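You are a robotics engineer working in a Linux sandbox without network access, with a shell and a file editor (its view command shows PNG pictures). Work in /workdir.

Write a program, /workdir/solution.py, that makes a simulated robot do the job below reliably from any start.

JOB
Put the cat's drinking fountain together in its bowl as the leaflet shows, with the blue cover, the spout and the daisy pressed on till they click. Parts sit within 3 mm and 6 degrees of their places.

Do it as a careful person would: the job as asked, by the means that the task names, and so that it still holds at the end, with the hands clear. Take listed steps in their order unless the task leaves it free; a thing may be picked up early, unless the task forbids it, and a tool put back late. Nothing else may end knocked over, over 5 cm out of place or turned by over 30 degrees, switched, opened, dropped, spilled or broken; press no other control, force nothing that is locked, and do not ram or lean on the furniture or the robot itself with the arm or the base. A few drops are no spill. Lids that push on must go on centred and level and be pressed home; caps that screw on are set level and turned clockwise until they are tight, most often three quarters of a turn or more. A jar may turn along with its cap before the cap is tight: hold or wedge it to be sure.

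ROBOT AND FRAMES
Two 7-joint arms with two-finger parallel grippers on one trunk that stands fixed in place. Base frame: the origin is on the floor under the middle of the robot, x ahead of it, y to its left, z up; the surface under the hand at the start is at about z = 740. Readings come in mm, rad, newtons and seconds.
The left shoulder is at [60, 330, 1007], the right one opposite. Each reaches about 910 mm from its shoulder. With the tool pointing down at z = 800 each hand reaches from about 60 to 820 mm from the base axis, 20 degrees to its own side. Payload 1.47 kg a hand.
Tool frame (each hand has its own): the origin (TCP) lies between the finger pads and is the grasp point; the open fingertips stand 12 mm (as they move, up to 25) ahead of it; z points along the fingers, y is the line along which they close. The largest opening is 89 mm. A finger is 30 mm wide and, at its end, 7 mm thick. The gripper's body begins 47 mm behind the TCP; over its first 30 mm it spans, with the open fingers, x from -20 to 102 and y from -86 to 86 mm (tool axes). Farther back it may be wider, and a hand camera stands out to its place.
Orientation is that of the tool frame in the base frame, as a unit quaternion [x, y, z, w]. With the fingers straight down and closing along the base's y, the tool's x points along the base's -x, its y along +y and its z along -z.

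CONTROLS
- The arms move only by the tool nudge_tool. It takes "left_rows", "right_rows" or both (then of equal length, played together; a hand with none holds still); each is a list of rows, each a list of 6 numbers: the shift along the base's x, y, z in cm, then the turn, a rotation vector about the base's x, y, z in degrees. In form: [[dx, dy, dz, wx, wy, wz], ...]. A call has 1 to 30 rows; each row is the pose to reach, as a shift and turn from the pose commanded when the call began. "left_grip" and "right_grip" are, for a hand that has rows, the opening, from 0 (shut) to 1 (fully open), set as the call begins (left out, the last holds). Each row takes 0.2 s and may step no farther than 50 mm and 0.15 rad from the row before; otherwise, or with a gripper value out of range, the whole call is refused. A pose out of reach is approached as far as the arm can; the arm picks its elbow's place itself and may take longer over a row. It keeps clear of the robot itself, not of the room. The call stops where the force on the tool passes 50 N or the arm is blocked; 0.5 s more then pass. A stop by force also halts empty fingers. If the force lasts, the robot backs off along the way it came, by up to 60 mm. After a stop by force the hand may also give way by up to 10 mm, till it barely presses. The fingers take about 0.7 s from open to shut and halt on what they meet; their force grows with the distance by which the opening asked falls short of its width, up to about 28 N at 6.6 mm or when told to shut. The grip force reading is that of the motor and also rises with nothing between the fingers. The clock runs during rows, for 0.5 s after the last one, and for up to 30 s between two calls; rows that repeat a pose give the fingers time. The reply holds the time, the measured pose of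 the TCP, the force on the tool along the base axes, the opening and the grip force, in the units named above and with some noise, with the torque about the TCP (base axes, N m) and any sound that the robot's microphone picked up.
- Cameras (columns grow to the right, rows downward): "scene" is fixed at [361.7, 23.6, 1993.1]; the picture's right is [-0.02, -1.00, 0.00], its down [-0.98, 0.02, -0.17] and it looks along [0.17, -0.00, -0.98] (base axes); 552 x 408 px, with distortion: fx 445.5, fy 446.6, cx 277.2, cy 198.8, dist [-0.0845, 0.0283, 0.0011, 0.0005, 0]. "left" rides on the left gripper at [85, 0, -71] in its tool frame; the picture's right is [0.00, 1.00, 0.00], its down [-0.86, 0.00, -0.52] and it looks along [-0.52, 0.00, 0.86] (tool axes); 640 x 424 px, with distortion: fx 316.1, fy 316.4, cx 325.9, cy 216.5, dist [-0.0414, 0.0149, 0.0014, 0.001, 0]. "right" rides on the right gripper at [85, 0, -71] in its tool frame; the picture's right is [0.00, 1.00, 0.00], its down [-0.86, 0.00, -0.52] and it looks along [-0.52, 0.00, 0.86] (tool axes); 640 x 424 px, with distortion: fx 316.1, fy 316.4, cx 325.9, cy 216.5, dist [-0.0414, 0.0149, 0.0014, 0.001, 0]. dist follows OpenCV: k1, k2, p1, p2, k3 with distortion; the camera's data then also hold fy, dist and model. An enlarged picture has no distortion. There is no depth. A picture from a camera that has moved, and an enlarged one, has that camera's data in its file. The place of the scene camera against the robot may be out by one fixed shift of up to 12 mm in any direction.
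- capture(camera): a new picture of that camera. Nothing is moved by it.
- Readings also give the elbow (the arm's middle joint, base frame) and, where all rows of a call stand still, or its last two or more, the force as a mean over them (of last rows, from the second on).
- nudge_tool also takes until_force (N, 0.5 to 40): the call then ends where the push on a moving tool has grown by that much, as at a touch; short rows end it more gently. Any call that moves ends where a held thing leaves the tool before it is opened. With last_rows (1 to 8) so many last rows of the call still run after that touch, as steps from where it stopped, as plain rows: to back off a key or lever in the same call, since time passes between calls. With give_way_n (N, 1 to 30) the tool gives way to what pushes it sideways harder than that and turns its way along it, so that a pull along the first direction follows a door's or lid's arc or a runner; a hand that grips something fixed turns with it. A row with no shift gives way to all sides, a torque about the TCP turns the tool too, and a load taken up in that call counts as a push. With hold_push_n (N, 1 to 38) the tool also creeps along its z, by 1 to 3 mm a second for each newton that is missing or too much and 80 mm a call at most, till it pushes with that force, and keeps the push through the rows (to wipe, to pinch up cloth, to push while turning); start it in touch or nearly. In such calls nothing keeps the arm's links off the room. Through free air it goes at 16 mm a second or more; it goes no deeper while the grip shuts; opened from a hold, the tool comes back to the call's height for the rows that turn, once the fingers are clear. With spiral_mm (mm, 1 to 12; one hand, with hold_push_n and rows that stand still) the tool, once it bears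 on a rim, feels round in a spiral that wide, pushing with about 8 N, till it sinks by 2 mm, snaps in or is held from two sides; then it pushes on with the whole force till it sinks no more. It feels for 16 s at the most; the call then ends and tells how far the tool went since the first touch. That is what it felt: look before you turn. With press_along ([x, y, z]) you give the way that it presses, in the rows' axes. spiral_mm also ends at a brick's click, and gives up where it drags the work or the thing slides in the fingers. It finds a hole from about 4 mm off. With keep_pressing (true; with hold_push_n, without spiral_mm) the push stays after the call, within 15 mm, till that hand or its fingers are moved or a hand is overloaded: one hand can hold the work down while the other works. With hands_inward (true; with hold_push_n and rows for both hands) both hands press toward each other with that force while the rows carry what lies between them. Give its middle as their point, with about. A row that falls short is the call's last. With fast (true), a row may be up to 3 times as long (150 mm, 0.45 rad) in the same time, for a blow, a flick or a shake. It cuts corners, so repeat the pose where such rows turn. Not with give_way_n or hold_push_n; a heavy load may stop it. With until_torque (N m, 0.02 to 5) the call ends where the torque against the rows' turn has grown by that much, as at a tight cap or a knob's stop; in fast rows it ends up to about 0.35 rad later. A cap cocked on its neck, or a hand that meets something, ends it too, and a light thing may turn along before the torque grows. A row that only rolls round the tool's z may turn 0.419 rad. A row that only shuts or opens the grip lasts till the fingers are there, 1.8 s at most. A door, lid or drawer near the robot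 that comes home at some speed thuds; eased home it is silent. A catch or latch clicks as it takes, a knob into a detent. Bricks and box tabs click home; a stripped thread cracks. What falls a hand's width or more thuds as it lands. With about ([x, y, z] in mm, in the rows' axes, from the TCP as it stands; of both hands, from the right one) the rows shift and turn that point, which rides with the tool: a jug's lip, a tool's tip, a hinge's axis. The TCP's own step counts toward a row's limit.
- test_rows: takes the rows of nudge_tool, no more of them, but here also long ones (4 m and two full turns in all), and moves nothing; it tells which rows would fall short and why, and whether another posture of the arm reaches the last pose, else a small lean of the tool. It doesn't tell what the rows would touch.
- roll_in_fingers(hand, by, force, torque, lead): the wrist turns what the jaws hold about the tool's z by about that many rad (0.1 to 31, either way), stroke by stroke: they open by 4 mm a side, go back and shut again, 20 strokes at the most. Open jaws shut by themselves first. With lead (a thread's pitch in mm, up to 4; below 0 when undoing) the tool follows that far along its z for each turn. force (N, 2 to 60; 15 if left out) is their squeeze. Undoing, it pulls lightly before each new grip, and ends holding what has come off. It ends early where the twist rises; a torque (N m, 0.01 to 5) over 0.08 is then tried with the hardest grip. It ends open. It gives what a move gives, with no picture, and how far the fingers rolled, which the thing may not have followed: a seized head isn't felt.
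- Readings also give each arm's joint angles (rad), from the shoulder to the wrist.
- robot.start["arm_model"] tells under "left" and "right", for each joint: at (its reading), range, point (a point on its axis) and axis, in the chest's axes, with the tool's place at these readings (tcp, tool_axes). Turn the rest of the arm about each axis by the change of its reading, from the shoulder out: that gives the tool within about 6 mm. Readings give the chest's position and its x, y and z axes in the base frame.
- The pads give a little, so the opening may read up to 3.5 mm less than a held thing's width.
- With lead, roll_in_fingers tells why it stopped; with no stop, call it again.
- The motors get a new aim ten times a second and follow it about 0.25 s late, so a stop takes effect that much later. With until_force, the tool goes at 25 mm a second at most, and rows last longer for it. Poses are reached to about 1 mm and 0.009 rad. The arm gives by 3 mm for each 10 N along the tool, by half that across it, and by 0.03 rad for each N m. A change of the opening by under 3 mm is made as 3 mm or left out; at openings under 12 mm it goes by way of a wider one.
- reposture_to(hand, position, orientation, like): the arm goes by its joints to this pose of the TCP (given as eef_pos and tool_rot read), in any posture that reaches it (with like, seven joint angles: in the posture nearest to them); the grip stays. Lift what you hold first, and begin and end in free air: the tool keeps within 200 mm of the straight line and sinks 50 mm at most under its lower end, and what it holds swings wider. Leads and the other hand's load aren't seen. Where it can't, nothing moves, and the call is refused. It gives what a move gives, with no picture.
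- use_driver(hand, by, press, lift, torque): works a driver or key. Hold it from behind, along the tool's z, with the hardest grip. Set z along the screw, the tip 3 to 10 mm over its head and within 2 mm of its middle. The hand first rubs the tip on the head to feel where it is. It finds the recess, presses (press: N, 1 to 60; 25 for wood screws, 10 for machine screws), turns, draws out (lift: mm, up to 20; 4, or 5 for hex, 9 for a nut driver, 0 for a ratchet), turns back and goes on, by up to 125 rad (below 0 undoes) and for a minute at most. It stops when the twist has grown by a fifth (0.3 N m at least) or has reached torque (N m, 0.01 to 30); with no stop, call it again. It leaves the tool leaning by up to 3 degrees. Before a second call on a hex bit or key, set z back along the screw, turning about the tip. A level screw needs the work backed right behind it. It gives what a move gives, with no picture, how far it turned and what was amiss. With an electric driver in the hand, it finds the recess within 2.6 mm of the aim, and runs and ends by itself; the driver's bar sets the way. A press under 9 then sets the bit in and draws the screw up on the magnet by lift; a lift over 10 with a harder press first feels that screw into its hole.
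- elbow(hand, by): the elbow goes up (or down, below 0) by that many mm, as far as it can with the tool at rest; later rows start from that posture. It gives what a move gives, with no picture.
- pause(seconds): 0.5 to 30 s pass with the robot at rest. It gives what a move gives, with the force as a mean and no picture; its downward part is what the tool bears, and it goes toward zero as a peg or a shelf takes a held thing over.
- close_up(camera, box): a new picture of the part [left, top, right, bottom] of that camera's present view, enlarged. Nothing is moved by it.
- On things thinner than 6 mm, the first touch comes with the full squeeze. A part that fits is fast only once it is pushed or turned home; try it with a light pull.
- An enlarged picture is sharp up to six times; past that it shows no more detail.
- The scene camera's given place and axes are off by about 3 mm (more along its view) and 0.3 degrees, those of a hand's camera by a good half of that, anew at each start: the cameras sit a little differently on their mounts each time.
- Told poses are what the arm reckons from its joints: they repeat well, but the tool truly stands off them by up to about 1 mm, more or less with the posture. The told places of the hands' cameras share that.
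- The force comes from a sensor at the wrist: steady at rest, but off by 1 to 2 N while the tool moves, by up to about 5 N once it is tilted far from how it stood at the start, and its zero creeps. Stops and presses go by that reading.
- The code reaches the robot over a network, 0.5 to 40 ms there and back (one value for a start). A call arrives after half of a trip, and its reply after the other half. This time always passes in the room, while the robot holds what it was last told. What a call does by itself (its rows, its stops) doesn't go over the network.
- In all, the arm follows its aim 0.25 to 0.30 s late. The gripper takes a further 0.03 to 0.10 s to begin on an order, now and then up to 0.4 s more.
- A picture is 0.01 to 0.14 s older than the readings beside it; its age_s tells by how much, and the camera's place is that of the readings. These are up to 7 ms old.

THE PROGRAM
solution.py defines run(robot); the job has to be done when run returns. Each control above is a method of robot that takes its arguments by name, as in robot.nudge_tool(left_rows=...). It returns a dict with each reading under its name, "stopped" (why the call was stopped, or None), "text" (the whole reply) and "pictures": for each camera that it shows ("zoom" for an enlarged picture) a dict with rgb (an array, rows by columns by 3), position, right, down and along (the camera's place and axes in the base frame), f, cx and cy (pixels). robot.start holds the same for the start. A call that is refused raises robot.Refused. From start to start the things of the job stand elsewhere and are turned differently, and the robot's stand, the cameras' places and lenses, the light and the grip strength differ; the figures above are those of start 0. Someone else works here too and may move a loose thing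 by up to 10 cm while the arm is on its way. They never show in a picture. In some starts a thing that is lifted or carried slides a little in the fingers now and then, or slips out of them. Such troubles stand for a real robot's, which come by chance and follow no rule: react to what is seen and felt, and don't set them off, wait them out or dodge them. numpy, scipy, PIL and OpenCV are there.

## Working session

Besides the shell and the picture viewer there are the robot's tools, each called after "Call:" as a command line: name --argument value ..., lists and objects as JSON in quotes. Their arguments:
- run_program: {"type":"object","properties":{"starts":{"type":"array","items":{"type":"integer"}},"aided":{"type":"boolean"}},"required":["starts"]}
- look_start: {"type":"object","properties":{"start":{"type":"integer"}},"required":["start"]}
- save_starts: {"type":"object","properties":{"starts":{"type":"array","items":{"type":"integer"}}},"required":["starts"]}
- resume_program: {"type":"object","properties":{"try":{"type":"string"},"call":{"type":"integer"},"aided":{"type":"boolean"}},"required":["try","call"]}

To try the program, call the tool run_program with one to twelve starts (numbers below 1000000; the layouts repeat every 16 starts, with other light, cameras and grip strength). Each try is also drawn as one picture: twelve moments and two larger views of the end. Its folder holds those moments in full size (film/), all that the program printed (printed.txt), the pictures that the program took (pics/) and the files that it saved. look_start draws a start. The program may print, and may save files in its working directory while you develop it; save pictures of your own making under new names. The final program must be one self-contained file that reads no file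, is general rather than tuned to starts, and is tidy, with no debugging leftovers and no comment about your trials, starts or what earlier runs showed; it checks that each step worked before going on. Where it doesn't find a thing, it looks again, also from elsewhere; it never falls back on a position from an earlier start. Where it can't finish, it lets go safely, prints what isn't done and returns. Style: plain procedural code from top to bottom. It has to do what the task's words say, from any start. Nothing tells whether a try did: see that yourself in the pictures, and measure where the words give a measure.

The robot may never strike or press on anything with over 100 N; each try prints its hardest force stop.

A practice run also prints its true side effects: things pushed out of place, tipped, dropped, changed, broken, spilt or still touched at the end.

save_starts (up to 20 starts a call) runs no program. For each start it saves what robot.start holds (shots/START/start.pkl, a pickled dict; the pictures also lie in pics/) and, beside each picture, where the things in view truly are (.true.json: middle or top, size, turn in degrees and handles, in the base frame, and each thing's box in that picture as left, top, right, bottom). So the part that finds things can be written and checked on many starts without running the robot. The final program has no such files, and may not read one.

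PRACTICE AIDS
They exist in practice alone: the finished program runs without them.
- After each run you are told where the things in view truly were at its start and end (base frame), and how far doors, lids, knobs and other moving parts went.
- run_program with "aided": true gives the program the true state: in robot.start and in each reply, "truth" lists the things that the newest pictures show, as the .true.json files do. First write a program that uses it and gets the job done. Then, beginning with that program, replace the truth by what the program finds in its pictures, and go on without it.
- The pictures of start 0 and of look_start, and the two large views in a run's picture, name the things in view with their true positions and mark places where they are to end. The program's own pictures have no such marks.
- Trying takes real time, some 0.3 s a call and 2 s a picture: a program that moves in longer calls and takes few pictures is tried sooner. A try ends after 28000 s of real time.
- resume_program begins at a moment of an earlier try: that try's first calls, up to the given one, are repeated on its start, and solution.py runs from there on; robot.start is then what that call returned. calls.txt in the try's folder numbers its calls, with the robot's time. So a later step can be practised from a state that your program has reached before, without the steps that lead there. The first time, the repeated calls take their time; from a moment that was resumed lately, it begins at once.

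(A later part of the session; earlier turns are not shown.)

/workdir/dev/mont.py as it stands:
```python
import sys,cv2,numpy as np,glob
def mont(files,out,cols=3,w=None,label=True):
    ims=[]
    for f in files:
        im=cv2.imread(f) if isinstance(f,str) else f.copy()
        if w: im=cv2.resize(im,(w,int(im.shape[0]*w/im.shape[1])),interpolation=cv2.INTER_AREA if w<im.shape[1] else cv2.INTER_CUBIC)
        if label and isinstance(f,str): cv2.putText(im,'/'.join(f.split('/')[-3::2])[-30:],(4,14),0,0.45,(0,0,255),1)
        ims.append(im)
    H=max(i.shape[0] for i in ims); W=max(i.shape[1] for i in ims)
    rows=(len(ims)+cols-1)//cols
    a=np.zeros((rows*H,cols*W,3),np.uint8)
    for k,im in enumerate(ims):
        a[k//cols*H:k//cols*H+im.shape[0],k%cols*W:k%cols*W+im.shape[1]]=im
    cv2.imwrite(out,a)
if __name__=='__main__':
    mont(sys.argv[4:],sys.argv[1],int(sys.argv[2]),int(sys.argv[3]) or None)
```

```bash
cd /workdir; sed -e 's/stopped in row.*/STOP/' -e 's/ stop=None//' runs/008_start4/printed.txt | grep -v -e '^right_' -e '^chest' | cut -c1-330 | head -80; python3 dev/mont.py pics/m1.png 5 384 runs/008_start4/z*.png
```

```text
move [631.  99. 930.] err [-0.3  0.   0.2] [-0.23  0.   -0.11] t=169.7 l p=[630.7, 99.0, 930.2] F=[0.0, -0.2, -0.4] M=[0.02, 0.0, -0.01] gap=0.0 gf=22.9 []
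move [631.  99. 885.] err [ 0.  -0.2 13.1] [-0.23  0.   -0.23] t=172.8 l p=[631.0, 98.8, 898.1] F=[0.1, 0.1, 0.5] M=[0.0, 0.03, 0.0] gap=0.0 gf=22.2 stop=STOP
move [631.   98.8 898.1] err [ 5.7 -1.9 -2.3] [-0.12 -1.49  0.23] t=176.3 l p=[636.7, 96.9, 895.8] F=[-4.7, 2.5, 34.0] M=[0.12, 0.22, -0.01] gap=0.0 gf=22.1 ['heard: snap, snap']
t: 176.3
left_eef_pos: [636.7, 96.9, 895.8]
left_tool_rot: [1.0, 0.0, 0.013, 0.003]
left_force: [-4.7, 2.5, 34.0]
left_mean force: [-3.79, 2.08, 27.97]
left_moment: [0.12, 0.22, -0.01]
left_finger_gap: 0.0
left_grasp_force: 22.1
left_joint angles: [0.202, 0.572, 0.241, 1.484, -0.152, 1.077, 0.473]
left_elbow: [255.0, 277.0, 1226.2]
left joints allow a turn about the tool's z of: [3.84, -2.793]
heard: snap, snap
move [631.  99. 940.] err [ -6.1   1.8 -27.5] [ 0.46  1.49 -0.11] t=177.3 l p=[624.9, 100.8, 912.5] F=[-0.1, -0.3, 0.2] M=[0.05, 0.0, -0.01] gap=0.0 gf=22.8 []
TRUTH [('cordless pump motor', [631.0, 99.0, 764.0], 90.0, 0, [748.0, 781.0]), ('pump rotor', [630.0, 100.0, 775.0], -9.0, 0, [762.0, 788.0]), ('foam ring', [631.0, 99.0, 787.0], 86.0, 0, [778.0, 796.0]), ('carbon filter', [520.0, 307.0, 752.0], 153.0, 0, [740.0, 764.0]), ('carbon filter', [473.0, -307.0, 752.0], 60.0, 0, [740.0
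move [705.9 470.5 920. ] err [ 0.6 -0.6  0.3] [ 0.11 -0.03  0.23] t=180.4 l p=[706.5, 469.9, 920.3] F=[0.0, -0.2, -0.3] M=[0.05, 0.01, 0.01] gap=20.1 gf=0.1 []
move [705.9 470.5 800.6] err [0.6 0.8 0.7] [ 0.   -0.    0.23] t=182.4 l p=[706.5, 471.3, 801.3] F=[-0.1, -0.2, -0.3] M=[0.03, -0.01, 0.0] gap=20.1 gf=0.0 []
move [705.9 470.5 770.6] err [ 0.6  0.4 -0.4] [ 0.   -0.    0.23] t=184.3 l p=[706.5, 470.9, 770.2] F=[0.1, 0.0, -0.3] M=[0.0, 0.01, 0.0] gap=20.1 gf=0.2 []
move [705.2 470.1 771. ] err [ 0.4  0.2 -0.6] [ 0.   -0.    0.23] t=185.3 l p=[705.6, 470.3, 770.4] F=[0.0, -0.1, -0.4] M=[0.02, 0.01, 0.0] gap=20.1 gf=0.1 []
   settled err [-0.26 -0.19 -0.19]
move [705.5 470.3 771.2] err [ 0.1 -0.1  0.4] [ 0.   -0.    0.23] t=186.2 l p=[705.6, 470.2, 771.6] F=[0.1, -0.1, -0.2] M=[0.01, 0.02, -0.01] gap=20.1 gf=0.0 []
   settled err [-0.26 -0.29  1.01]
move [705.8 470.6 770.1] err [0.8 0.4 0.2] [ 0.   -0.    0.23] t=187.2 l p=[706.6, 471.0, 770.3] F=[-0.2, 0.0, -0.2] M=[0.01, -0.03, -0.01] gap=20.1 gf=0.1 []
   settled err [ 0.74  0.51 -0.29]
move [705.8 470.6 770.1] err [0.8 0.4 0.2] [ 0.11 -0.03  0.23] t=189.0 l p=[706.6, 471.0, 770.3] F=[-0.1, -0.1, 0.0] M=[0.04, 0.03, -0.01] gap=2.8 gf=25.2 []
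move [705.9 470.5 790.6] err [ 0.3  0.6 -0.2] [0.03 0.11 0.23] t=190.1 l p=[706.2, 471.1, 790.4] F=[0.0, -0.2, -0.9] M=[0.05, 0.03, 0.0] gap=2.8 gf=25.3 []
move [705.9 470.5 940. ] err [0.1 0.2 0. ] [0.03 0.11 0.23] t=191.6 l p=[706.0, 470.7, 940.0] F=[0.1, 0.0, -0.6] M=[0.02, 0.04, 0.0] gap=2.8 gf=25.1 []
move [597. 100. 940.] err [ 1.   0.7 -0.3] [-0.11  0.11  0.  ] t=194.8 l p=[598.0, 100.7, 939.7] F=[0.0, 0.1, -0.8] M=[-0.01, 0.03, 0.0] gap=2.8 gf=25.1 []
move [597.  100.  880.6] err [ 0.6 -0.1  0.4] [-0.11  0.23  0.  ] t=198.8 l p=[597.6, 99.9, 881.0] F=[0.2, 0.1, -0.7] M=[-0.01, 0.05, 0.0] gap=2.8 gf=25.3 []
move [597.  100.  850.6] err [ 0.9  0.  -0.1] [-0.11  0.11  0.  ] t=200.7 l p=[597.9, 100.0, 850.5] F=[0.0, 0.0, -0.6] M=[0.0, 0.03, 0.0] gap=2.8 gf=24.7 []
move [597.  100.  810.6] err [ 0.5 -0.4 19.7] [-0.11  0.11  0.  ] t=203.3 l p=[597.5, 99.6, 830.3] F=[-0.2, 0.1, 0.1] M=[0.0, -0.05, 0.01] gap=2.8 gf=24.7 stop=STOP
BOTTOM at 799.7133218436533
move [597.5  99.6 830.3] err [-0.6  0.5  0. ] [0. 0. 0.] t=204.9 l p=[596.9, 100.1, 830.3] F=[0.0, 0.0, -0.2] M=[-0.01, 0.02, 0.0] gap=13.9 gf=0.1 []
move [597.5  99.6 880.3] err [0.4 1.1 0.4] [ 0.   -0.11  0.  ] t=206.0 l p=[597.9, 100.7, 880.7] F=[-0.2, -0.1, -0.1] M=[0.02, -0.01, -0.01] gap=13.9 gf=0.1 []
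move [597. 100. 940.] err [ 0.2  0.2 -0.2] [ 0.   -0.11  0.  ] t=207.2 l p=[597.2, 100.2, 939.8] F=[0.0, -0.2, -0.2] M=[0.04, 0.01, -0.01] gap=13.9 gf=0.2 []
TRUTH [('filter tray', [631.0, 100.0, 813.0], -90.0, 0, [800.0, 826.0]), ('fountain bowl', [630.0, 100.0, 785.0], -90.0, 0, [740.0, 830.0])]
move [520. 307. 920.] err [-0.1  0.5 -0.3] [ 0.11 -0.03  0.07] t=209.1 l p=[519.9, 307.5, 919.7] F=[0.0, 0.0, 0.0] M=[0.01, 0.02, -0.01] gap=20.1 gf=0.0 []
move [520.  307.  806.7] err [ 0.2  0.5 -0.3] [ 0.11 -0.03  0.07] t=210.4 l p=[520.2, 307.5, 806.4] F=[-0.1, -0.1, -0.1] M=[0.02, -0.01, -0.02] gap=20.1 gf=0.1 []
move [520.  307.  776.7] err [-0.3  1.2 -0.4] [ 0.11 -0.03  0.07] t=211.6 l p=[519.7, 308.2, 776.3] F=[0.0, -0.1, 0.0] M=[0.01, 0.02, -0.01] gap=20.1 gf=0.0 []
move [520.3 305.8 777. ] err [0.3 0.3 0.3] [ 0.11 -0.03  0.07] t=212.5 l p=[520.6, 306.1, 777.3] F=[0.1, 0.0, -0.2] M=[0.01, 0.03, 0.0] gap=20.1 gf=0.0 []
   settled err [ 0.6  -0.9   0.63]
move [519.7 306.7 776.4] err [0.  0.2 0.1] [ 0.11 -0.03  0.07] t=213.5 l p=[519.7, 306.9, 776.5] F=[0.2, -0.1, 0.0] M=[0.03, 0.05, 0.0] gap=20.1 gf=0.0 []
   settled err [-0.3  -0.1  -0.17]
move [520.  306.8 776.6] err [-0.3  0.   0. ] [ 0.11 -0.03  0.07] t=214.4 l p=[519.7, 306.8, 776.6] F=[0.0, 0.0, 0.0] M=[0.02, 0.03, 0.0] gap=20.1 gf=0.1 []
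   settled err [-0.3  -0.2  -0.07]
move [520.  306.8 776.6] err [ 0.5  0.8 -0.3] [ 0.08 -0.14  0.07] t=216.0 l p=[520.5, 307.6, 776.3] F=[0.0, 0.1, 0.1] M=[0.0, -0.02, 0.01] gap=4.7 gf=26.1 []
move [520.  307.  796.7] err [0.1 0.9 0. ] [ 0.11 -0.03  0.18] t=217.0 l p=[520.1, 307.9, 796.7] F=[-0.1, -0.1, -0.6] M=[0.03, 0.0, -0.01] gap=4.7 gf=26.8 []
move [520. 307. 940.] err [-0.4  0.7  0.6] [ 0.11 -0.03  0.07] t=218.3 l p=[519.6, 307.7, 940.6] F=[-0.1, 0.0, -0.5] M=[0.0, 0.0, 0.0] gap=4.7 gf=26.0 []
move [630. 142. 940.] err [-0.1  0.9 -0.2] [-0.41  0.08  0.  ] t=220.7 l p=[629.9, 142.9, 939.8] F=[0.1, -0.2, -0.5] M=[0.03, 0.02, 0.0] gap=4.7 gf=26.1 []
move [630.  142.  888.7] err [0.  0.7 0. ] [-0.24  0.08  0.  ] t=223.5 l p=[630.0, 142.7, 888.7] F=[0.1, 0.1, -0.4] M=[-0.01, 0.03, -0.02] gap=4.7 gf=26.6 []
move [630.  142.  858.7] err [ 0.   0.9 -0.2] [-0.24  0.08  0.16] t=225.5 l p=[630.0, 142.9, 858.5] F=[0.1, 0.0, -0.2] M=[0.0, 0.02, -0.02] gap=4.7 gf=27.1 []
move [630.  142.  818.7] err [ 0.7  0.8 20.8] [-0.16  0.    0.  ] t=227.9 l p=[630.7, 142.8, 839.5] F=[0.1, -0.2, 0.3] M=[0.05, -0.04, -0.02] gap=4.7 gf=26.7 stop=STOP
BOTTOM at 802.8313589621479
move [630.7 142.8 839.5] err [-0.7 -0.7  0.2] [-0.16  0.    0.16] t=229.5 l p=[630.0, 142.1, 839.7] F=[-0.1, 0.0, 0.2] M=[0.0, 0.01, -0.01] gap=13.9 gf=0.0 []
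move [630.7 142.8 889.5] err [-0.5 -0.7  0.2] [-0.16  0.    0.  ] t=230.6 l p=[630.2, 142.1, 889.7] F=[-0.1, 0.0, 0.1] M=[0.0, -0.01, -0.02] gap=13.9 gf=0.1 []
move [630. 142. 940.] err [-1.  -0.3 -0.7] [-0.08  0.08  0.16] t=231.6 l p=[629.0, 141.7, 939.3] F=[-0.1, -0.1, -0.7] M=[0.02, 0.01, -0.01] gap=13.9 gf=0.0 []
TRUTH [('filter tray', [631.0, 100.0, 813.0], -90.0, 0, [800.0, 826.0]), ('carbon filter', [631.0, 143.0, 815.0], 90.0, 0, [803.0, 827.0]), ('carbon filter', [473.0, -307.0, 752.0], 60.0, 0, [740.0, 764.0]), ('fountain bowl', [630.0, 100.0, 785.0], -90.0, 0, [740.0, 830.0])]
move [630. 142. 950.] err [-0.9 -0.7 -0.2] [-0.16  0.    0.16] t=232.4 l p=[629.1, 141.3, 949.8] F=[0.0, -0.3, -0.2] M=[0.05, 0.0, -0.01] gap=13.9 gf=0.0 []
move [420. 380. 980.] err [-0.9  0.  -0.1] [-0.   -0.    0.12] t=234.7 l p=[419.1, 380.0, 979.9] F=[0.2, -0.1, 0.3] M=[0.04, 0.05, -0.01] gap=13.9 gf=0.2 []
move [ 473. -307.  920.] err [-0.2  0.4 -0.6] [-0.06  0.1   0.1 ] t=236.1 r p=[472.8, -306.6, 919.4] F=[0.0, 0.2, -0.3] M=[-0.03, -0.01, -0.01] gap=19.5 gf=0.1 []
move [ 473.  -307.   806.7] err [-0.8 -0.7 -0.3] [0.1  0.06 0.1 ] t=238.1 r p=[472.2, -307.7, 806.4] F=[0.3, -0.1, 0.0] M=[0.0, 0.05, -0.01] gap=19.5 gf=0.0 []
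move [ 473.  -307.   776.7] err [-1.1 -1.  -0.4] [0.1  0.06 0.  ] t=239.2 r p=[471.9, -308.0, 776.3] F=[0.3, 0.1, 0.2] M=[-0.05, 0.03, -0.01] gap=19.5 gf=0.4 []
move [ 474.1 -306.   777. ] err [-0.6 -0.7  0.3] [0.1  0.06 0.1 ] t=240.2 r p=[473.5, -306.7, 777.3] F=[0.3, 0.0, 0.0] M=[0.0, 0.05, -0.01] gap=19.5 gf=0.1 []
   settled err [0.5  0.3  0.63]
move [ 473.6 -306.3  776.4] err [-0.2 -0.3 -0. ] [0.1  0.06 0.  ] t=241.1 r p=[473.4, -306.6, 776.4] F=[0.2, 0.3, 0.1] M=[-0.06, 0.02, -0.01] gap=19.5 gf=0.0 []
   settled err [ 0.4   0.4  -0.27]
move [ 473.2 -306.7  776.7] err [-0.4 -0.7 -0.3] [0.1  0.06 0.  ] t=242.1 r p=[472.8, -307.4, 776.4] F=[0.3, 0.1, 0.1] M=[-0.02, 0.04, 0.0] gap=19.5 gf=0.1 []
   settled err [-0.2  -0.4  -0.27]
move [ 473.2 -306.7  776.7] err [-0.4 -0.7 -0.4] [0.1  0.06 0.  ] t=243.7 r p=[472.8, -307.4, 776.3] F=[0.1, 0.2, -0.1] M=[-0.05, 0.02, 0.0] gap=4.7 gf=26.8 []
move [ 473.  -307.   796.7] err [-0.8 -1.1  0.4] [0.1  0.06 0.  ] t=244.7 r p=[472.2, -308.1, 797.1] F=[0.3, 0.0, -0.7] M=[-0.01, 0.05, -0.01] gap=4.7 gf=26.1 []
move [ 473. -307.  940.] err [-1.1 -0.9 -0.1] [0.04 0.16 0.  ] t=246.0 r p=[471.9, -307.9, 939.9] F=[0.4, 0.4, -0.5] M=[-0.07, 0.05, 0.0] gap=4.7 gf=26.4 []
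move [630.  58. 940.] err [-0.6 -0.8  1.5] [ 0.08 -0.24 -0.  ] t=248.4 r p=[629.4, 57.2, 941.5] F=[0.9, 0.2, 1.0] M=[-0.02, 0.11, -0.02] gap=4.7 gf=26.7 []
move [630.   58.  888.7] err [-0.1 -0.8 18.8] [ 0. -0. -0.] t=250.8 r p=[629.9, 57.2, 907.5] F=[0.3, 0.0, 0.0] M=[0.02, 0.07, 0.0] gap=4.7 gf=26.0 stop=STOP
move [630.   58.  858.7] err [ 0.2 -0.8 48.8] [0.16 0.   0.  ] t=251.9 r p=[630.2, 57.2, 907.5] F=[0.3, -0.3, 0.7] M=[0.07, 0.06, 0.01] gap=4.7 gf=26.8 stop=STOP
move [630.   58.  818.7] err [-0.3 -1.1 88.8] [-0.16  0.    0.  ] t=253.1 r p=[629.7, 56.9, 907.5] F=[0.7, 0.2, 0.7] M=[-0.01, 0.07, -0.01] gap=4.7 gf=25.9 stop=STOP
BOTTOM at 870.8313589621479
move [629.7  56.9 907.5] err [0. 0. 0.] [0.16 0.   0.  ] t=254.7 r p=[629.7, 56.9, 907.5] F=[0.3, 0.4, -0.1] M=[-0.07, 0.05, 0.0] gap=13.9 gf=0.1 []
move [629.7  56.9 957.5] err [-0.3  0.7  0.2] [ 0.08 -0.08  0.  ] t=255.8 r p=[629.4, 57.6, 957.7] F=[0.3, 0.3, -0.1] M=[-0.05, 0.04, 0.0] gap=13.9 gf=0.0 []
```

View /workdir/pics/m1.png

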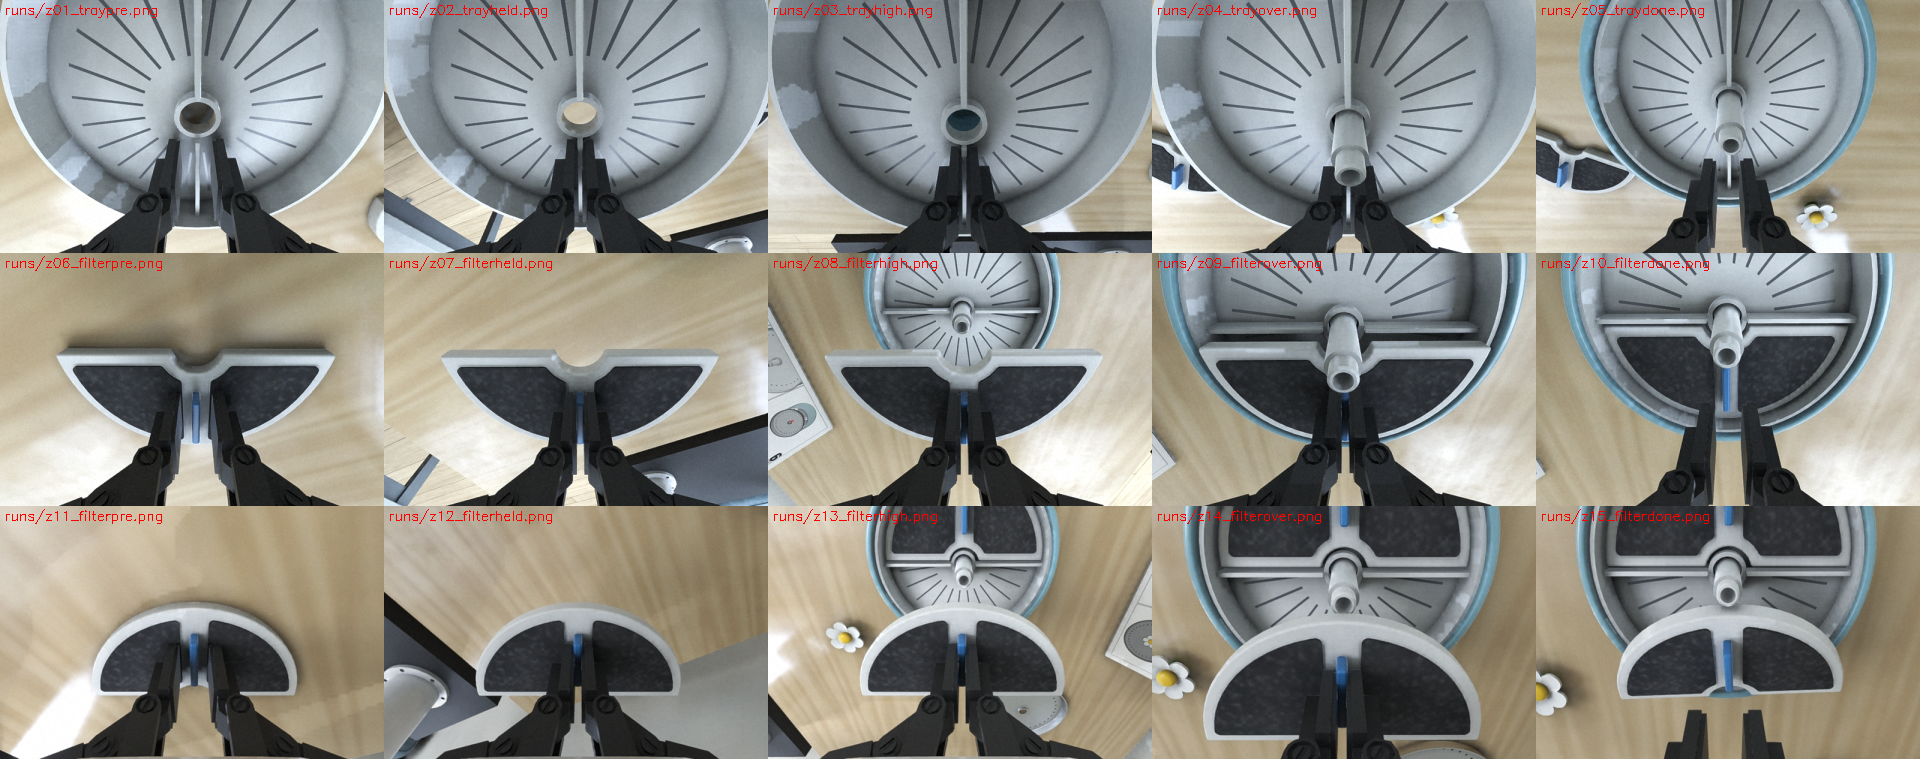

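```bash
cd /workdir; ls; ls dev runs; cat dev/base.py; cat dev/common.py; cat dev/e6.py; cat dev/util.py
```

```text
dev
pics
runs
shots
solution.py
start0
dev:
base.py
common.py
e1.py
e2.py
e3.py
e4.py
e5.py
e6.py
mont.py
util.py

runs:
002_start0
003_start0
004_start0
005_start4
006_start4
007_start4
008_start4
import numpy as np, cv2, time, json
from scipy.spatial.transform import Rotation as Rot
S={'cmd':{}}
def upd(r):
    S['r']=r
    return r
def pose(h):
    r=S['r']
    return np.array(r[h+'_eef_pos'],float), Rot.from_quat(r[h+'_tool_rot'])
def down(yaw,pitch=0,roll=0):
    return Rot.from_euler('z',yaw,degrees=True)*Rot.from_quat([0,1,0,0])*Rot.from_euler('y',pitch,degrees=True)*Rot.from_euler('x',roll,degrees=True)
KNOWN=('t:','left_','right_','chest','left joints','right joints')
def brief(r,h):
    extra=[l for l in r['text'].split('\n') if not l.startswith(KNOWN)]
    return f"t={r['t']:.1f} {h[0]} p={r[h+'_eef_pos']} F={r[h+'_force']} M={r[h+'_moment']} gap={r[h+'_finger_gap']} gf={r[h+'_grasp_force']} stop={r['stopped']} {extra}"
def move(h,p=None,R=None,grip=None,step=45,astep=0.14,hold=0,verbose=True,**kw):
    robot=S['robot']
    p0,R0=S['cmd'][h]
    pt=p0 if p is None else np.array(p,float)
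    Rt=R0 if R is None else R
    for it in range(5):
        p0,R0=S['cmd'][h]
        d=pt-p0; w=(Rt*R0.inv()).as_rotvec()
        n=int(max(1,np.ceil(np.linalg.norm(d)/step),np.ceil(np.linalg.norm(w)/astep)))
        m=min(n,30-hold)
        rows=[list(d*(i+1)/n/10)+list(np.degrees(w)*(i+1)/n) for i in range(m)]
        rows+=[rows[-1]]*hold
        a={h+'_rows':[[float(x) for x in r] for r in rows]}
        if grip is not None: a[h+'_grip']=float(min(1,grip/88.8))
        r=upd(robot.nudge_tool(**a,**kw))
        S['cmd'][h]=(p0+d*m/n,Rot.from_rotvec(w*m/n)*R0)
        pm,Rm=pose(h)
        if verbose: print('move',np.round(pt,1),'err',np.round(pm-pt,1),np.round(np.degrees((Rm*Rt.inv()).as_rotvec()),2),brief(r,h))
        if r['stopped'] or np.linalg.norm(pm-S['cmd'][h][0])>8 or 'hold_push_n' in kw or 'give_way_n' in kw: S['cmd'][h]=(pm,Rm)
        if m==n or r['stopped']: break
    return r
def rel(h,d,**kw):
    return move(h,S['cmd'][h][0]+np.array(d,float),**kw)
def repo(h,p,R,like=None):
    a={} if like is None else {'like':list(like)}
    r=upd(S['robot'].reposture_to(hand=h,position=[float(x) for x in p],orientation=[float(x) for x in R.as_quat()],**a))
    S['cmd'][h]=(np.array(p,float),R)
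    print('repo',np.round(p,1),brief(r,h),r[h+'_joint angles'])
    return r
def truth(name,r=None,k=0):
    r=r or S['start']
    return [t for t in r['truth'] if t['name']==name][k]
def proj(pic,P):
    P=np.atleast_2d(P)-np.array(pic['position'])
    z=P@np.array(pic['along']); x=P@np.array(pic['right'])/z; y=P@np.array(pic['down'])/z
    if 'dist' in pic:
        k1,k2,p1,p2,k3=pic['dist']; r2=x*x+y*y; s=1+k1*r2+k2*r2*r2
        x,y=x*s+2*p1*x*y+p2*(r2+2*x*x), y*s+p1*(r2+2*y*y)+2*p2*x*y
    return np.stack([pic['f']*x+pic['cx'],pic.get('fy',pic['f'])*y+pic['cy']],1)
CAM=np.array([85,0,-71.]); ALONG=np.array([-0.5169,0,0.8561]); DOWN=np.array([-0.8561,0,-0.5169])
def handpic(h):
    p,R=pose(h)
    return dict(position=p+R.apply(CAM),right=R.apply([0,1,0]),down=R.apply(DOWN),along=R.apply(ALONG),f=316.1,fy=316.4,cx=325.9,cy=216.5,dist=[-0.0414,0.0149,0.0014,0.001,0])
def zoom(h,P,rad,tag=''):
    pic=handpic(h)
    uv=proj(pic,P)[0]; d=(np.array(P)-pic['position'])@pic['along']
    s=rad*316/d
    box=[int(max(0,uv[0]-s*1.5)),int(max(0,uv[1]-s)),int(min(640,uv[0]+s*1.5)),int(min(424,uv[1]+s))]
    r=S['robot'].close_up(camera=h,box=box)
    z=r['pictures']['zoom']
    if tag:
        S['n']=S.get('n',0)+1
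        f=f"z{S['n']:02d}_{tag}"
        cv2.imwrite(f+'.png',z['rgb'][:,:,::-1])
        d={k:(v.tolist() if hasattr(v,'tolist') else v) for k,v in z.items() if k!='rgb'}
        for k in ['left','right']:
            for q in ['_eef_pos','_tool_rot','_finger_gap']: d[k+q]=S['r'][k+q]
        d['hand']=h; d['truth']=r.get('truth')
        json.dump(d,open(f+'.json','w'))
    return z
def init(robot):
    S['robot']=robot; S['start']=robot.start; upd(robot.start)
    for h in ['left','right']: S['cmd'][h]=pose(h)
def camR(along,up):
    a=np.array(along,float); a/=np.linalg.norm(a)
    d=-np.array(up,float); d-=a*(a@d); d/=np.linalg.norm(d)
    r=np.cross(d,a)
    return Rot.from_matrix(np.array([r,d,a]).T@np.array([[0,1,0],DOWN,ALONG]))
def tipz(g): return 25.3-(51-np.sqrt(51**2-((g-20)/2)**2))
def settle(h,p,R=None,n=3,tol=0.25):
    p=np.array(p,float)
    R=S['cmd'][h][1] if R is None else R
    move(h,p,R,hold=2)
    for i in range(n):
        pm,Rm=pose(h)
        if np.linalg.norm(pm-p)<tol: break
        move(h,S['cmd'][h][0]+(p-pm),hold=1)
        print('   settled err',np.round(pose(h)[0]-p,2))
def pick(h,P,yaw,w,tip,op,tag,grip=0,rad=30,hh=15):
    z=740+tip+tipz(w)
    move(h,[P[0],P[1],920],down(yaw),grip=op)
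    move(h,[P[0],P[1],z+30])
    settle(h,[P[0],P[1],z])
    zoom(h,[P[0],P[1],740+hh],rad,tag+'pre')
    move(h,grip=grip,hold=3)
    move(h,[P[0],P[1],z+20],hold=1)
    move(h,[P[0],P[1],940])
    zoom(h,[P[0],P[1],940-z+740+hh],rad,tag+'held')
    return z-740
def tr(n):
    r=S['robot'].capture(camera='scene')
    print('TRUTH',[(t['name'],t['centre'],t['yaw'],t['tilt'],t['foot_top_z']) for t in r['truth'] if n in t['name'] or 'bowl' in t['name']])
def park(h):
    s=1 if h=='left' else -1
    p=S['cmd'][h][0]
    move(h,[p[0],p[1],max(p[2],950)])
    move(h,[420,s*380,980],down(s*140))
def run(robot):
    init(robot)
    r=robot.capture(camera='scene'); S['start']=r
    c=lambda n,k=0: np.array(truth(n,k=k)['centre'],float)
    u=lambda a: np.array([np.cos(np.radians(a)),np.sin(np.radians(a)),0])
    B=np.array([630,100.,0])
    h='left'
    move(h,[631,99,930],down(180),grip=0,hold=2)
    move(h,[631,99,885],until_force=3,step=3)
    r=move(h,hold=14,hold_push_n=34); print(r['text'])
    move(h,[631,99,940],hold=1)
    tr('o')
    def put(h,yaw,off,zb,op,tag,xy,rad=90,look=None):
        look=B if look is None else look
        move(h,[xy[0],xy[1],940],down(yaw))
        zoom(h,[look[0],look[1],940-off+10],rad,tag+'high')
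        move(h,[xy[0],xy[1],zb+off+50],hold=1,until_force=5)
        move(h,[xy[0],xy[1],zb+off+20],hold=1,until_force=5)
        zoom(h,[look[0],look[1],zb+15],rad,tag+'over')
        move(h,[xy[0],xy[1],zb+off-20],until_force=4,step=3)
        print('BOTTOM at',pose(h)[0][2]-off)
        move(h,grip=op,hold=3)
        rel(h,[0,0,50],hold=1)
        zoom(h,[look[0],look[1],zb+15],rad,tag+'done')
        move(h,[xy[0],xy[1],940])
        tr(tag)
    P=c('filter tray')-33*u(-28)
    off=pick('left',P,152,3,6,20,'tray',rad=90)
    put('left',180,off,800,14,'tray',B-33*u(0))
    f=[t for t in S['start']['truth'] if t['name']=='carbon filter']
    t=[x for x in f if x['centre'][1]>0][0]
    off=pick('left',t['centre'],t['yaw'],4,12,20,'filter',rad=85)
    put('left',90,off,802,14,'filter',B+42*u(90),look=B+42*u(90))
    park('left')
    t=[x for x in f if x['centre'][1]<0][0]
    off=pick('right',t['centre'],t['yaw']-180,4,12,20,'filter',rad=85)
    put('right',-90,off,802,14,'filter',B+42*u(-90),look=B+42*u(-90))
    park('right')
import json,cv2,numpy as np,glob,sys
sys.path.insert(0,'/workdir/dev')
from mont import mont
from scipy.spatial.transform import Rotation as Rot
def load(f):
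    p=json.load(open(f.replace('.png','.json')))
    for k in ['position','right','down','along']: p[k]=np.array(p[k],float)
    p['rgb']=cv2.imread(f)[:,:,::-1].copy()
    return p
def proj(pic,P):
    P=np.asarray(P,float)-pic['position']
    z=P@pic['along']; x=P@pic['right']/z; y=P@pic['down']/z
    if 'dist' in pic:
        k1,k2,p1,p2,k3=pic['dist']; r2=x*x+y*y; s=1+k1*r2+k2*r2*r2
        x,y=x*s+2*p1*x*y+p2*(r2+2*x*x), y*s+p1*(r2+2*y*y)+2*p2*x*y
    return np.stack([pic['f']*x+pic['cx'],pic.get('fy',pic['f'])*y+pic['cy']],-1)
def ortho(pic,o,u,v,ur,vr,s,grid=10,gain=1):
    a=np.arange(ur[0],ur[1],1/s); b=np.arange(vr[0],vr[1],1/s)
    P=np.array(o)+a[None,:,None]*np.array(u)+b[:,None,None]*np.array(v)
    uv=proj(pic,P).astype(np.float32)
    im=cv2.remap(pic['rgb'][:,:,::-1],uv[...,0],uv[...,1],cv2.INTER_CUBIC)
    im=(255*(im/255.)**(1/gain)).astype(np.uint8)
    if grid:
        o2=im.copy()
        for x in np.arange(np.ceil(ur[0]/grid)*grid,ur[1],grid):
            X=int(round((x-ur[0])*s)); cv2.line(o2,(X,0),(X,im.shape[0]),(0,255,0) if x else (0,0,255),1)
        for y in np.arange(np.ceil(vr[0]/grid)*grid,vr[1],grid):
            Y=int(round((y-vr[0])*s)); cv2.line(o2,(0,Y),(im.shape[1],Y),(0,255,0) if y else (0,0,255),1)
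        im=cv2.addWeighted(im,0.7,o2,0.3,0)
        for x in np.arange(np.ceil(ur[0]/grid)*grid,ur[1],grid):
            cv2.putText(im,'%g'%x,(int(round((x-ur[0])*s))-6,10),0,0.35,(0,0,255),1)
        for y in np.arange(np.ceil(vr[0]/grid)*grid,vr[1],grid):
            cv2.putText(im,'%g'%y,(0,int(round((y-vr[0])*s))+3),0,0.35,(0,0,255),1)
    return im
```

View /workdir/start0/pics/000_scene.png

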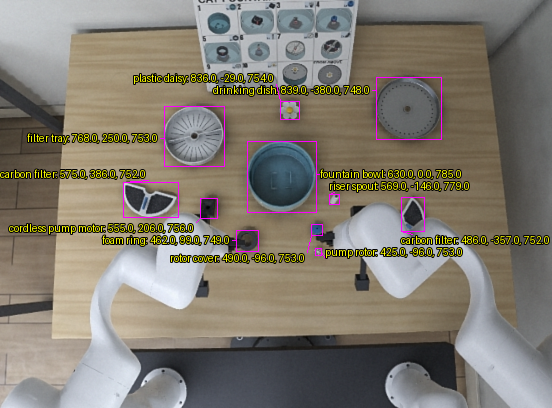

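```bash
cd /workdir; ls runs/008_start4 runs/007_start4 shots/0 shots/0/pics; tail -30 runs/008_start4/calls.txt; cat shots/4/pics/*scene*.true.json | head -c 5000
```

```text
runs/007_start4:
calls.txt
film
film.png
pics
printed.txt
solution.py
z01_motorpre.json
z01_motorpre.png
z02_motorheld.json
z02_motorheld.png
z03_motorhigh.json
z03_motorhigh.png
z04_motorover.json
z04_motorover.png
z05_motordone.json
z05_motordone.png
z06_rotorpre.json
z06_rotorpre.png
z07_rotorheld.json
z07_rotorheld.png
z08_rotorhigh.json
z08_rotorhigh.png
z09_rotorover.json
z09_rotorover.png
z10_rotordone.json
z10_rotordone.png
z11_coverpre.json
z11_coverpre.png
z12_coverheld.json
z12_coverheld.png
z13_coverhigh.json
z13_coverhigh.png
z14_coverover.json
z14_coverover.png
z15_coverdone.json
z15_coverdone.png
z16_foampre.json
z16_foampre.png
z17_foamheld.json
z17_foamheld.png
z18_foamhigh.json
z18_foamhigh.png
z19_foamover.json
z19_foamover.png
z20_foamdone.json
z20_foamdone.png
z21_spoutpre.json
z21_spoutpre.png
z22_spoutheld.json
z22_spoutheld.png
z23_spouthigh.json
z23_spouthigh.png
z24_spoutover.json
z24_spoutover.png
z25_spoutdone.json
z25_spoutdone.png

runs/008_start4:
calls.txt
film
film.png
pics
printed.txt
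solution.py
z01_traypre.json
z01_traypre.png
z02_trayheld.json
z02_trayheld.png
z03_trayhigh.json
z03_trayhigh.png
z04_trayover.json
z04_trayover.png
z05_traydone.json
z05_traydone.png
z06_filterpre.json
z06_filterpre.png
z07_filterheld.json
z07_filterheld.png
z08_filterhigh.json
z08_filterhigh.png
z09_filterover.json
z09_filterover.png
z10_filterdone.json
z10_filterdone.png
z11_filterpre.json
z11_filterpre.png
z12_filterheld.json
z12_filterheld.png
z13_filterhigh.json
z13_filterhigh.png
z14_filterover.json
z14_filterover.png
z15_filterdone.json
z15_filterdone.png

shots/0:
pics
start.pkl

shots/0/pics:
000_left.json
000_left.png
000_left.true.json
000_right.json
000_right.png
000_right.true.json
000_scene.json
000_scene.png
000_scene.true.json
193 230.6 s nudge_tool
194 230.6 s close_up
195 231.6 s nudge_tool
196 231.6 s capture
197 232.4 s nudge_tool
198 234.7 s nudge_tool
199 236.1 s nudge_tool
200 238.1 s nudge_tool
201 239.2 s nudge_tool
202 240.2 s nudge_tool
203 241.1 s nudge_tool
204 242.1 s nudge_tool
205 242.1 s close_up
206 243.7 s nudge_tool
207 244.7 s nudge_tool
208 246.0 s nudge_tool
209 246.0 s close_up
210 248.4 s nudge_tool
211 248.4 s close_up
212 250.8 s nudge_tool
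213 251.9 s nudge_tool
214 251.9 s close_up
215 253.1 s nudge_tool
216 254.7 s nudge_tool
217 255.8 s nudge_tool
218 255.8 s close_up
219 256.8 s nudge_tool
220 256.8 s capture
221 257.6 s nudge_tool
222 261.1 s nudge_tool
{"time_s": 0.0, "things": [{"name": "cordless pump motor", "centre": [734.0, 254.0, 756.0], "size": [50.0, 40.0, 33.0], "yaw": 92.0, "tilt": 0, "foot_top_z": [740.0, 773.0], "box": [257, 111, 275, 132]}, {"name": "pump rotor", "centre": [409.0, 125.0, 753.0], "size": [20.0, 18.0, 26.0], "yaw": -124.0, "tilt": 0, "foot_top_z": [740.0, 766.0], "box": [214, 208, 220, 215]}, {"name": "foam ring", "centre": [374.0, -136.0, 749.0], "size": [58.0, 58.0, 18.0], "yaw": 86.0, "tilt": 0, "foot_top_z": [740.0, 758.0], "box": [256, 273, 269, 293]}, {"name": "filter tray", "centre": [735.0, 455.0, 753.0], "size": [171.0, 171.0, 26.0], "yaw": -118.0, "tilt": 0, "foot_top_z": [740.0, 766.0], "box": [203, 61, 253, 107]}, {"name": "carbon filter", "centre": [520.0, 307.0, 752.0], "size": [78.0, 161.0, 24.0], "yaw": 153.0, "tilt": 0, "foot_top_z": [740.0, 764.0], "box": [197, 127, 225, 172]}, {"name": "carbon filter", "centre": [473.0, -307.0, 752.0], "size": [78.0, 161.0, 24.0], "yaw": 60.0, "tilt": 0, "foot_top_z": [740.0, 764.0], "box": [347, 294, 359, 312]}, {"name": "drinking dish", "centre": [769.0, -248.0, 748.0], "size": [192.0, 192.0, 16.0], "yaw": 64.0, "tilt": 0, "foot_top_z": [740.0, 756.0], "box": [354, 192, 415, 252]}, {"name": "rotor cover", "centre": [470.0, 121.0, 753.0], "size": [30.0, 30.0, 27.0], "yaw": -130.0, "tilt": 0, "foot_top_z": [740.0, 767.0], "box": [228, 196, 238, 207]}, {"name": "riser spout", "centre": [568.0, -74.0, 779.0], "size": [19.0, 19.0, 78.0], "yaw": -117.0, "tilt": 0, "foot_top_z": [740.0, 818.0], "box": [295, 218, 302, 228]}, {"name":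 "plastic daisy", "centre": [435.0, -28.0, 754.0], "size": [54.0, 54.0, 28.0], "yaw": -57.0, "tilt": 0, "foot_top_z": [740.0, 768.0], "box": [247, 232, 266, 251]}, {"name": "fountain bowl", "centre": [630.0, 100.0, 785.0], "size": [184.0, 184.0, 90.0], "yaw": -90.0, "tilt": 0, "foot_top_z": [740.0, 830.0], "box": [244, 136, 305, 200]}]}
```

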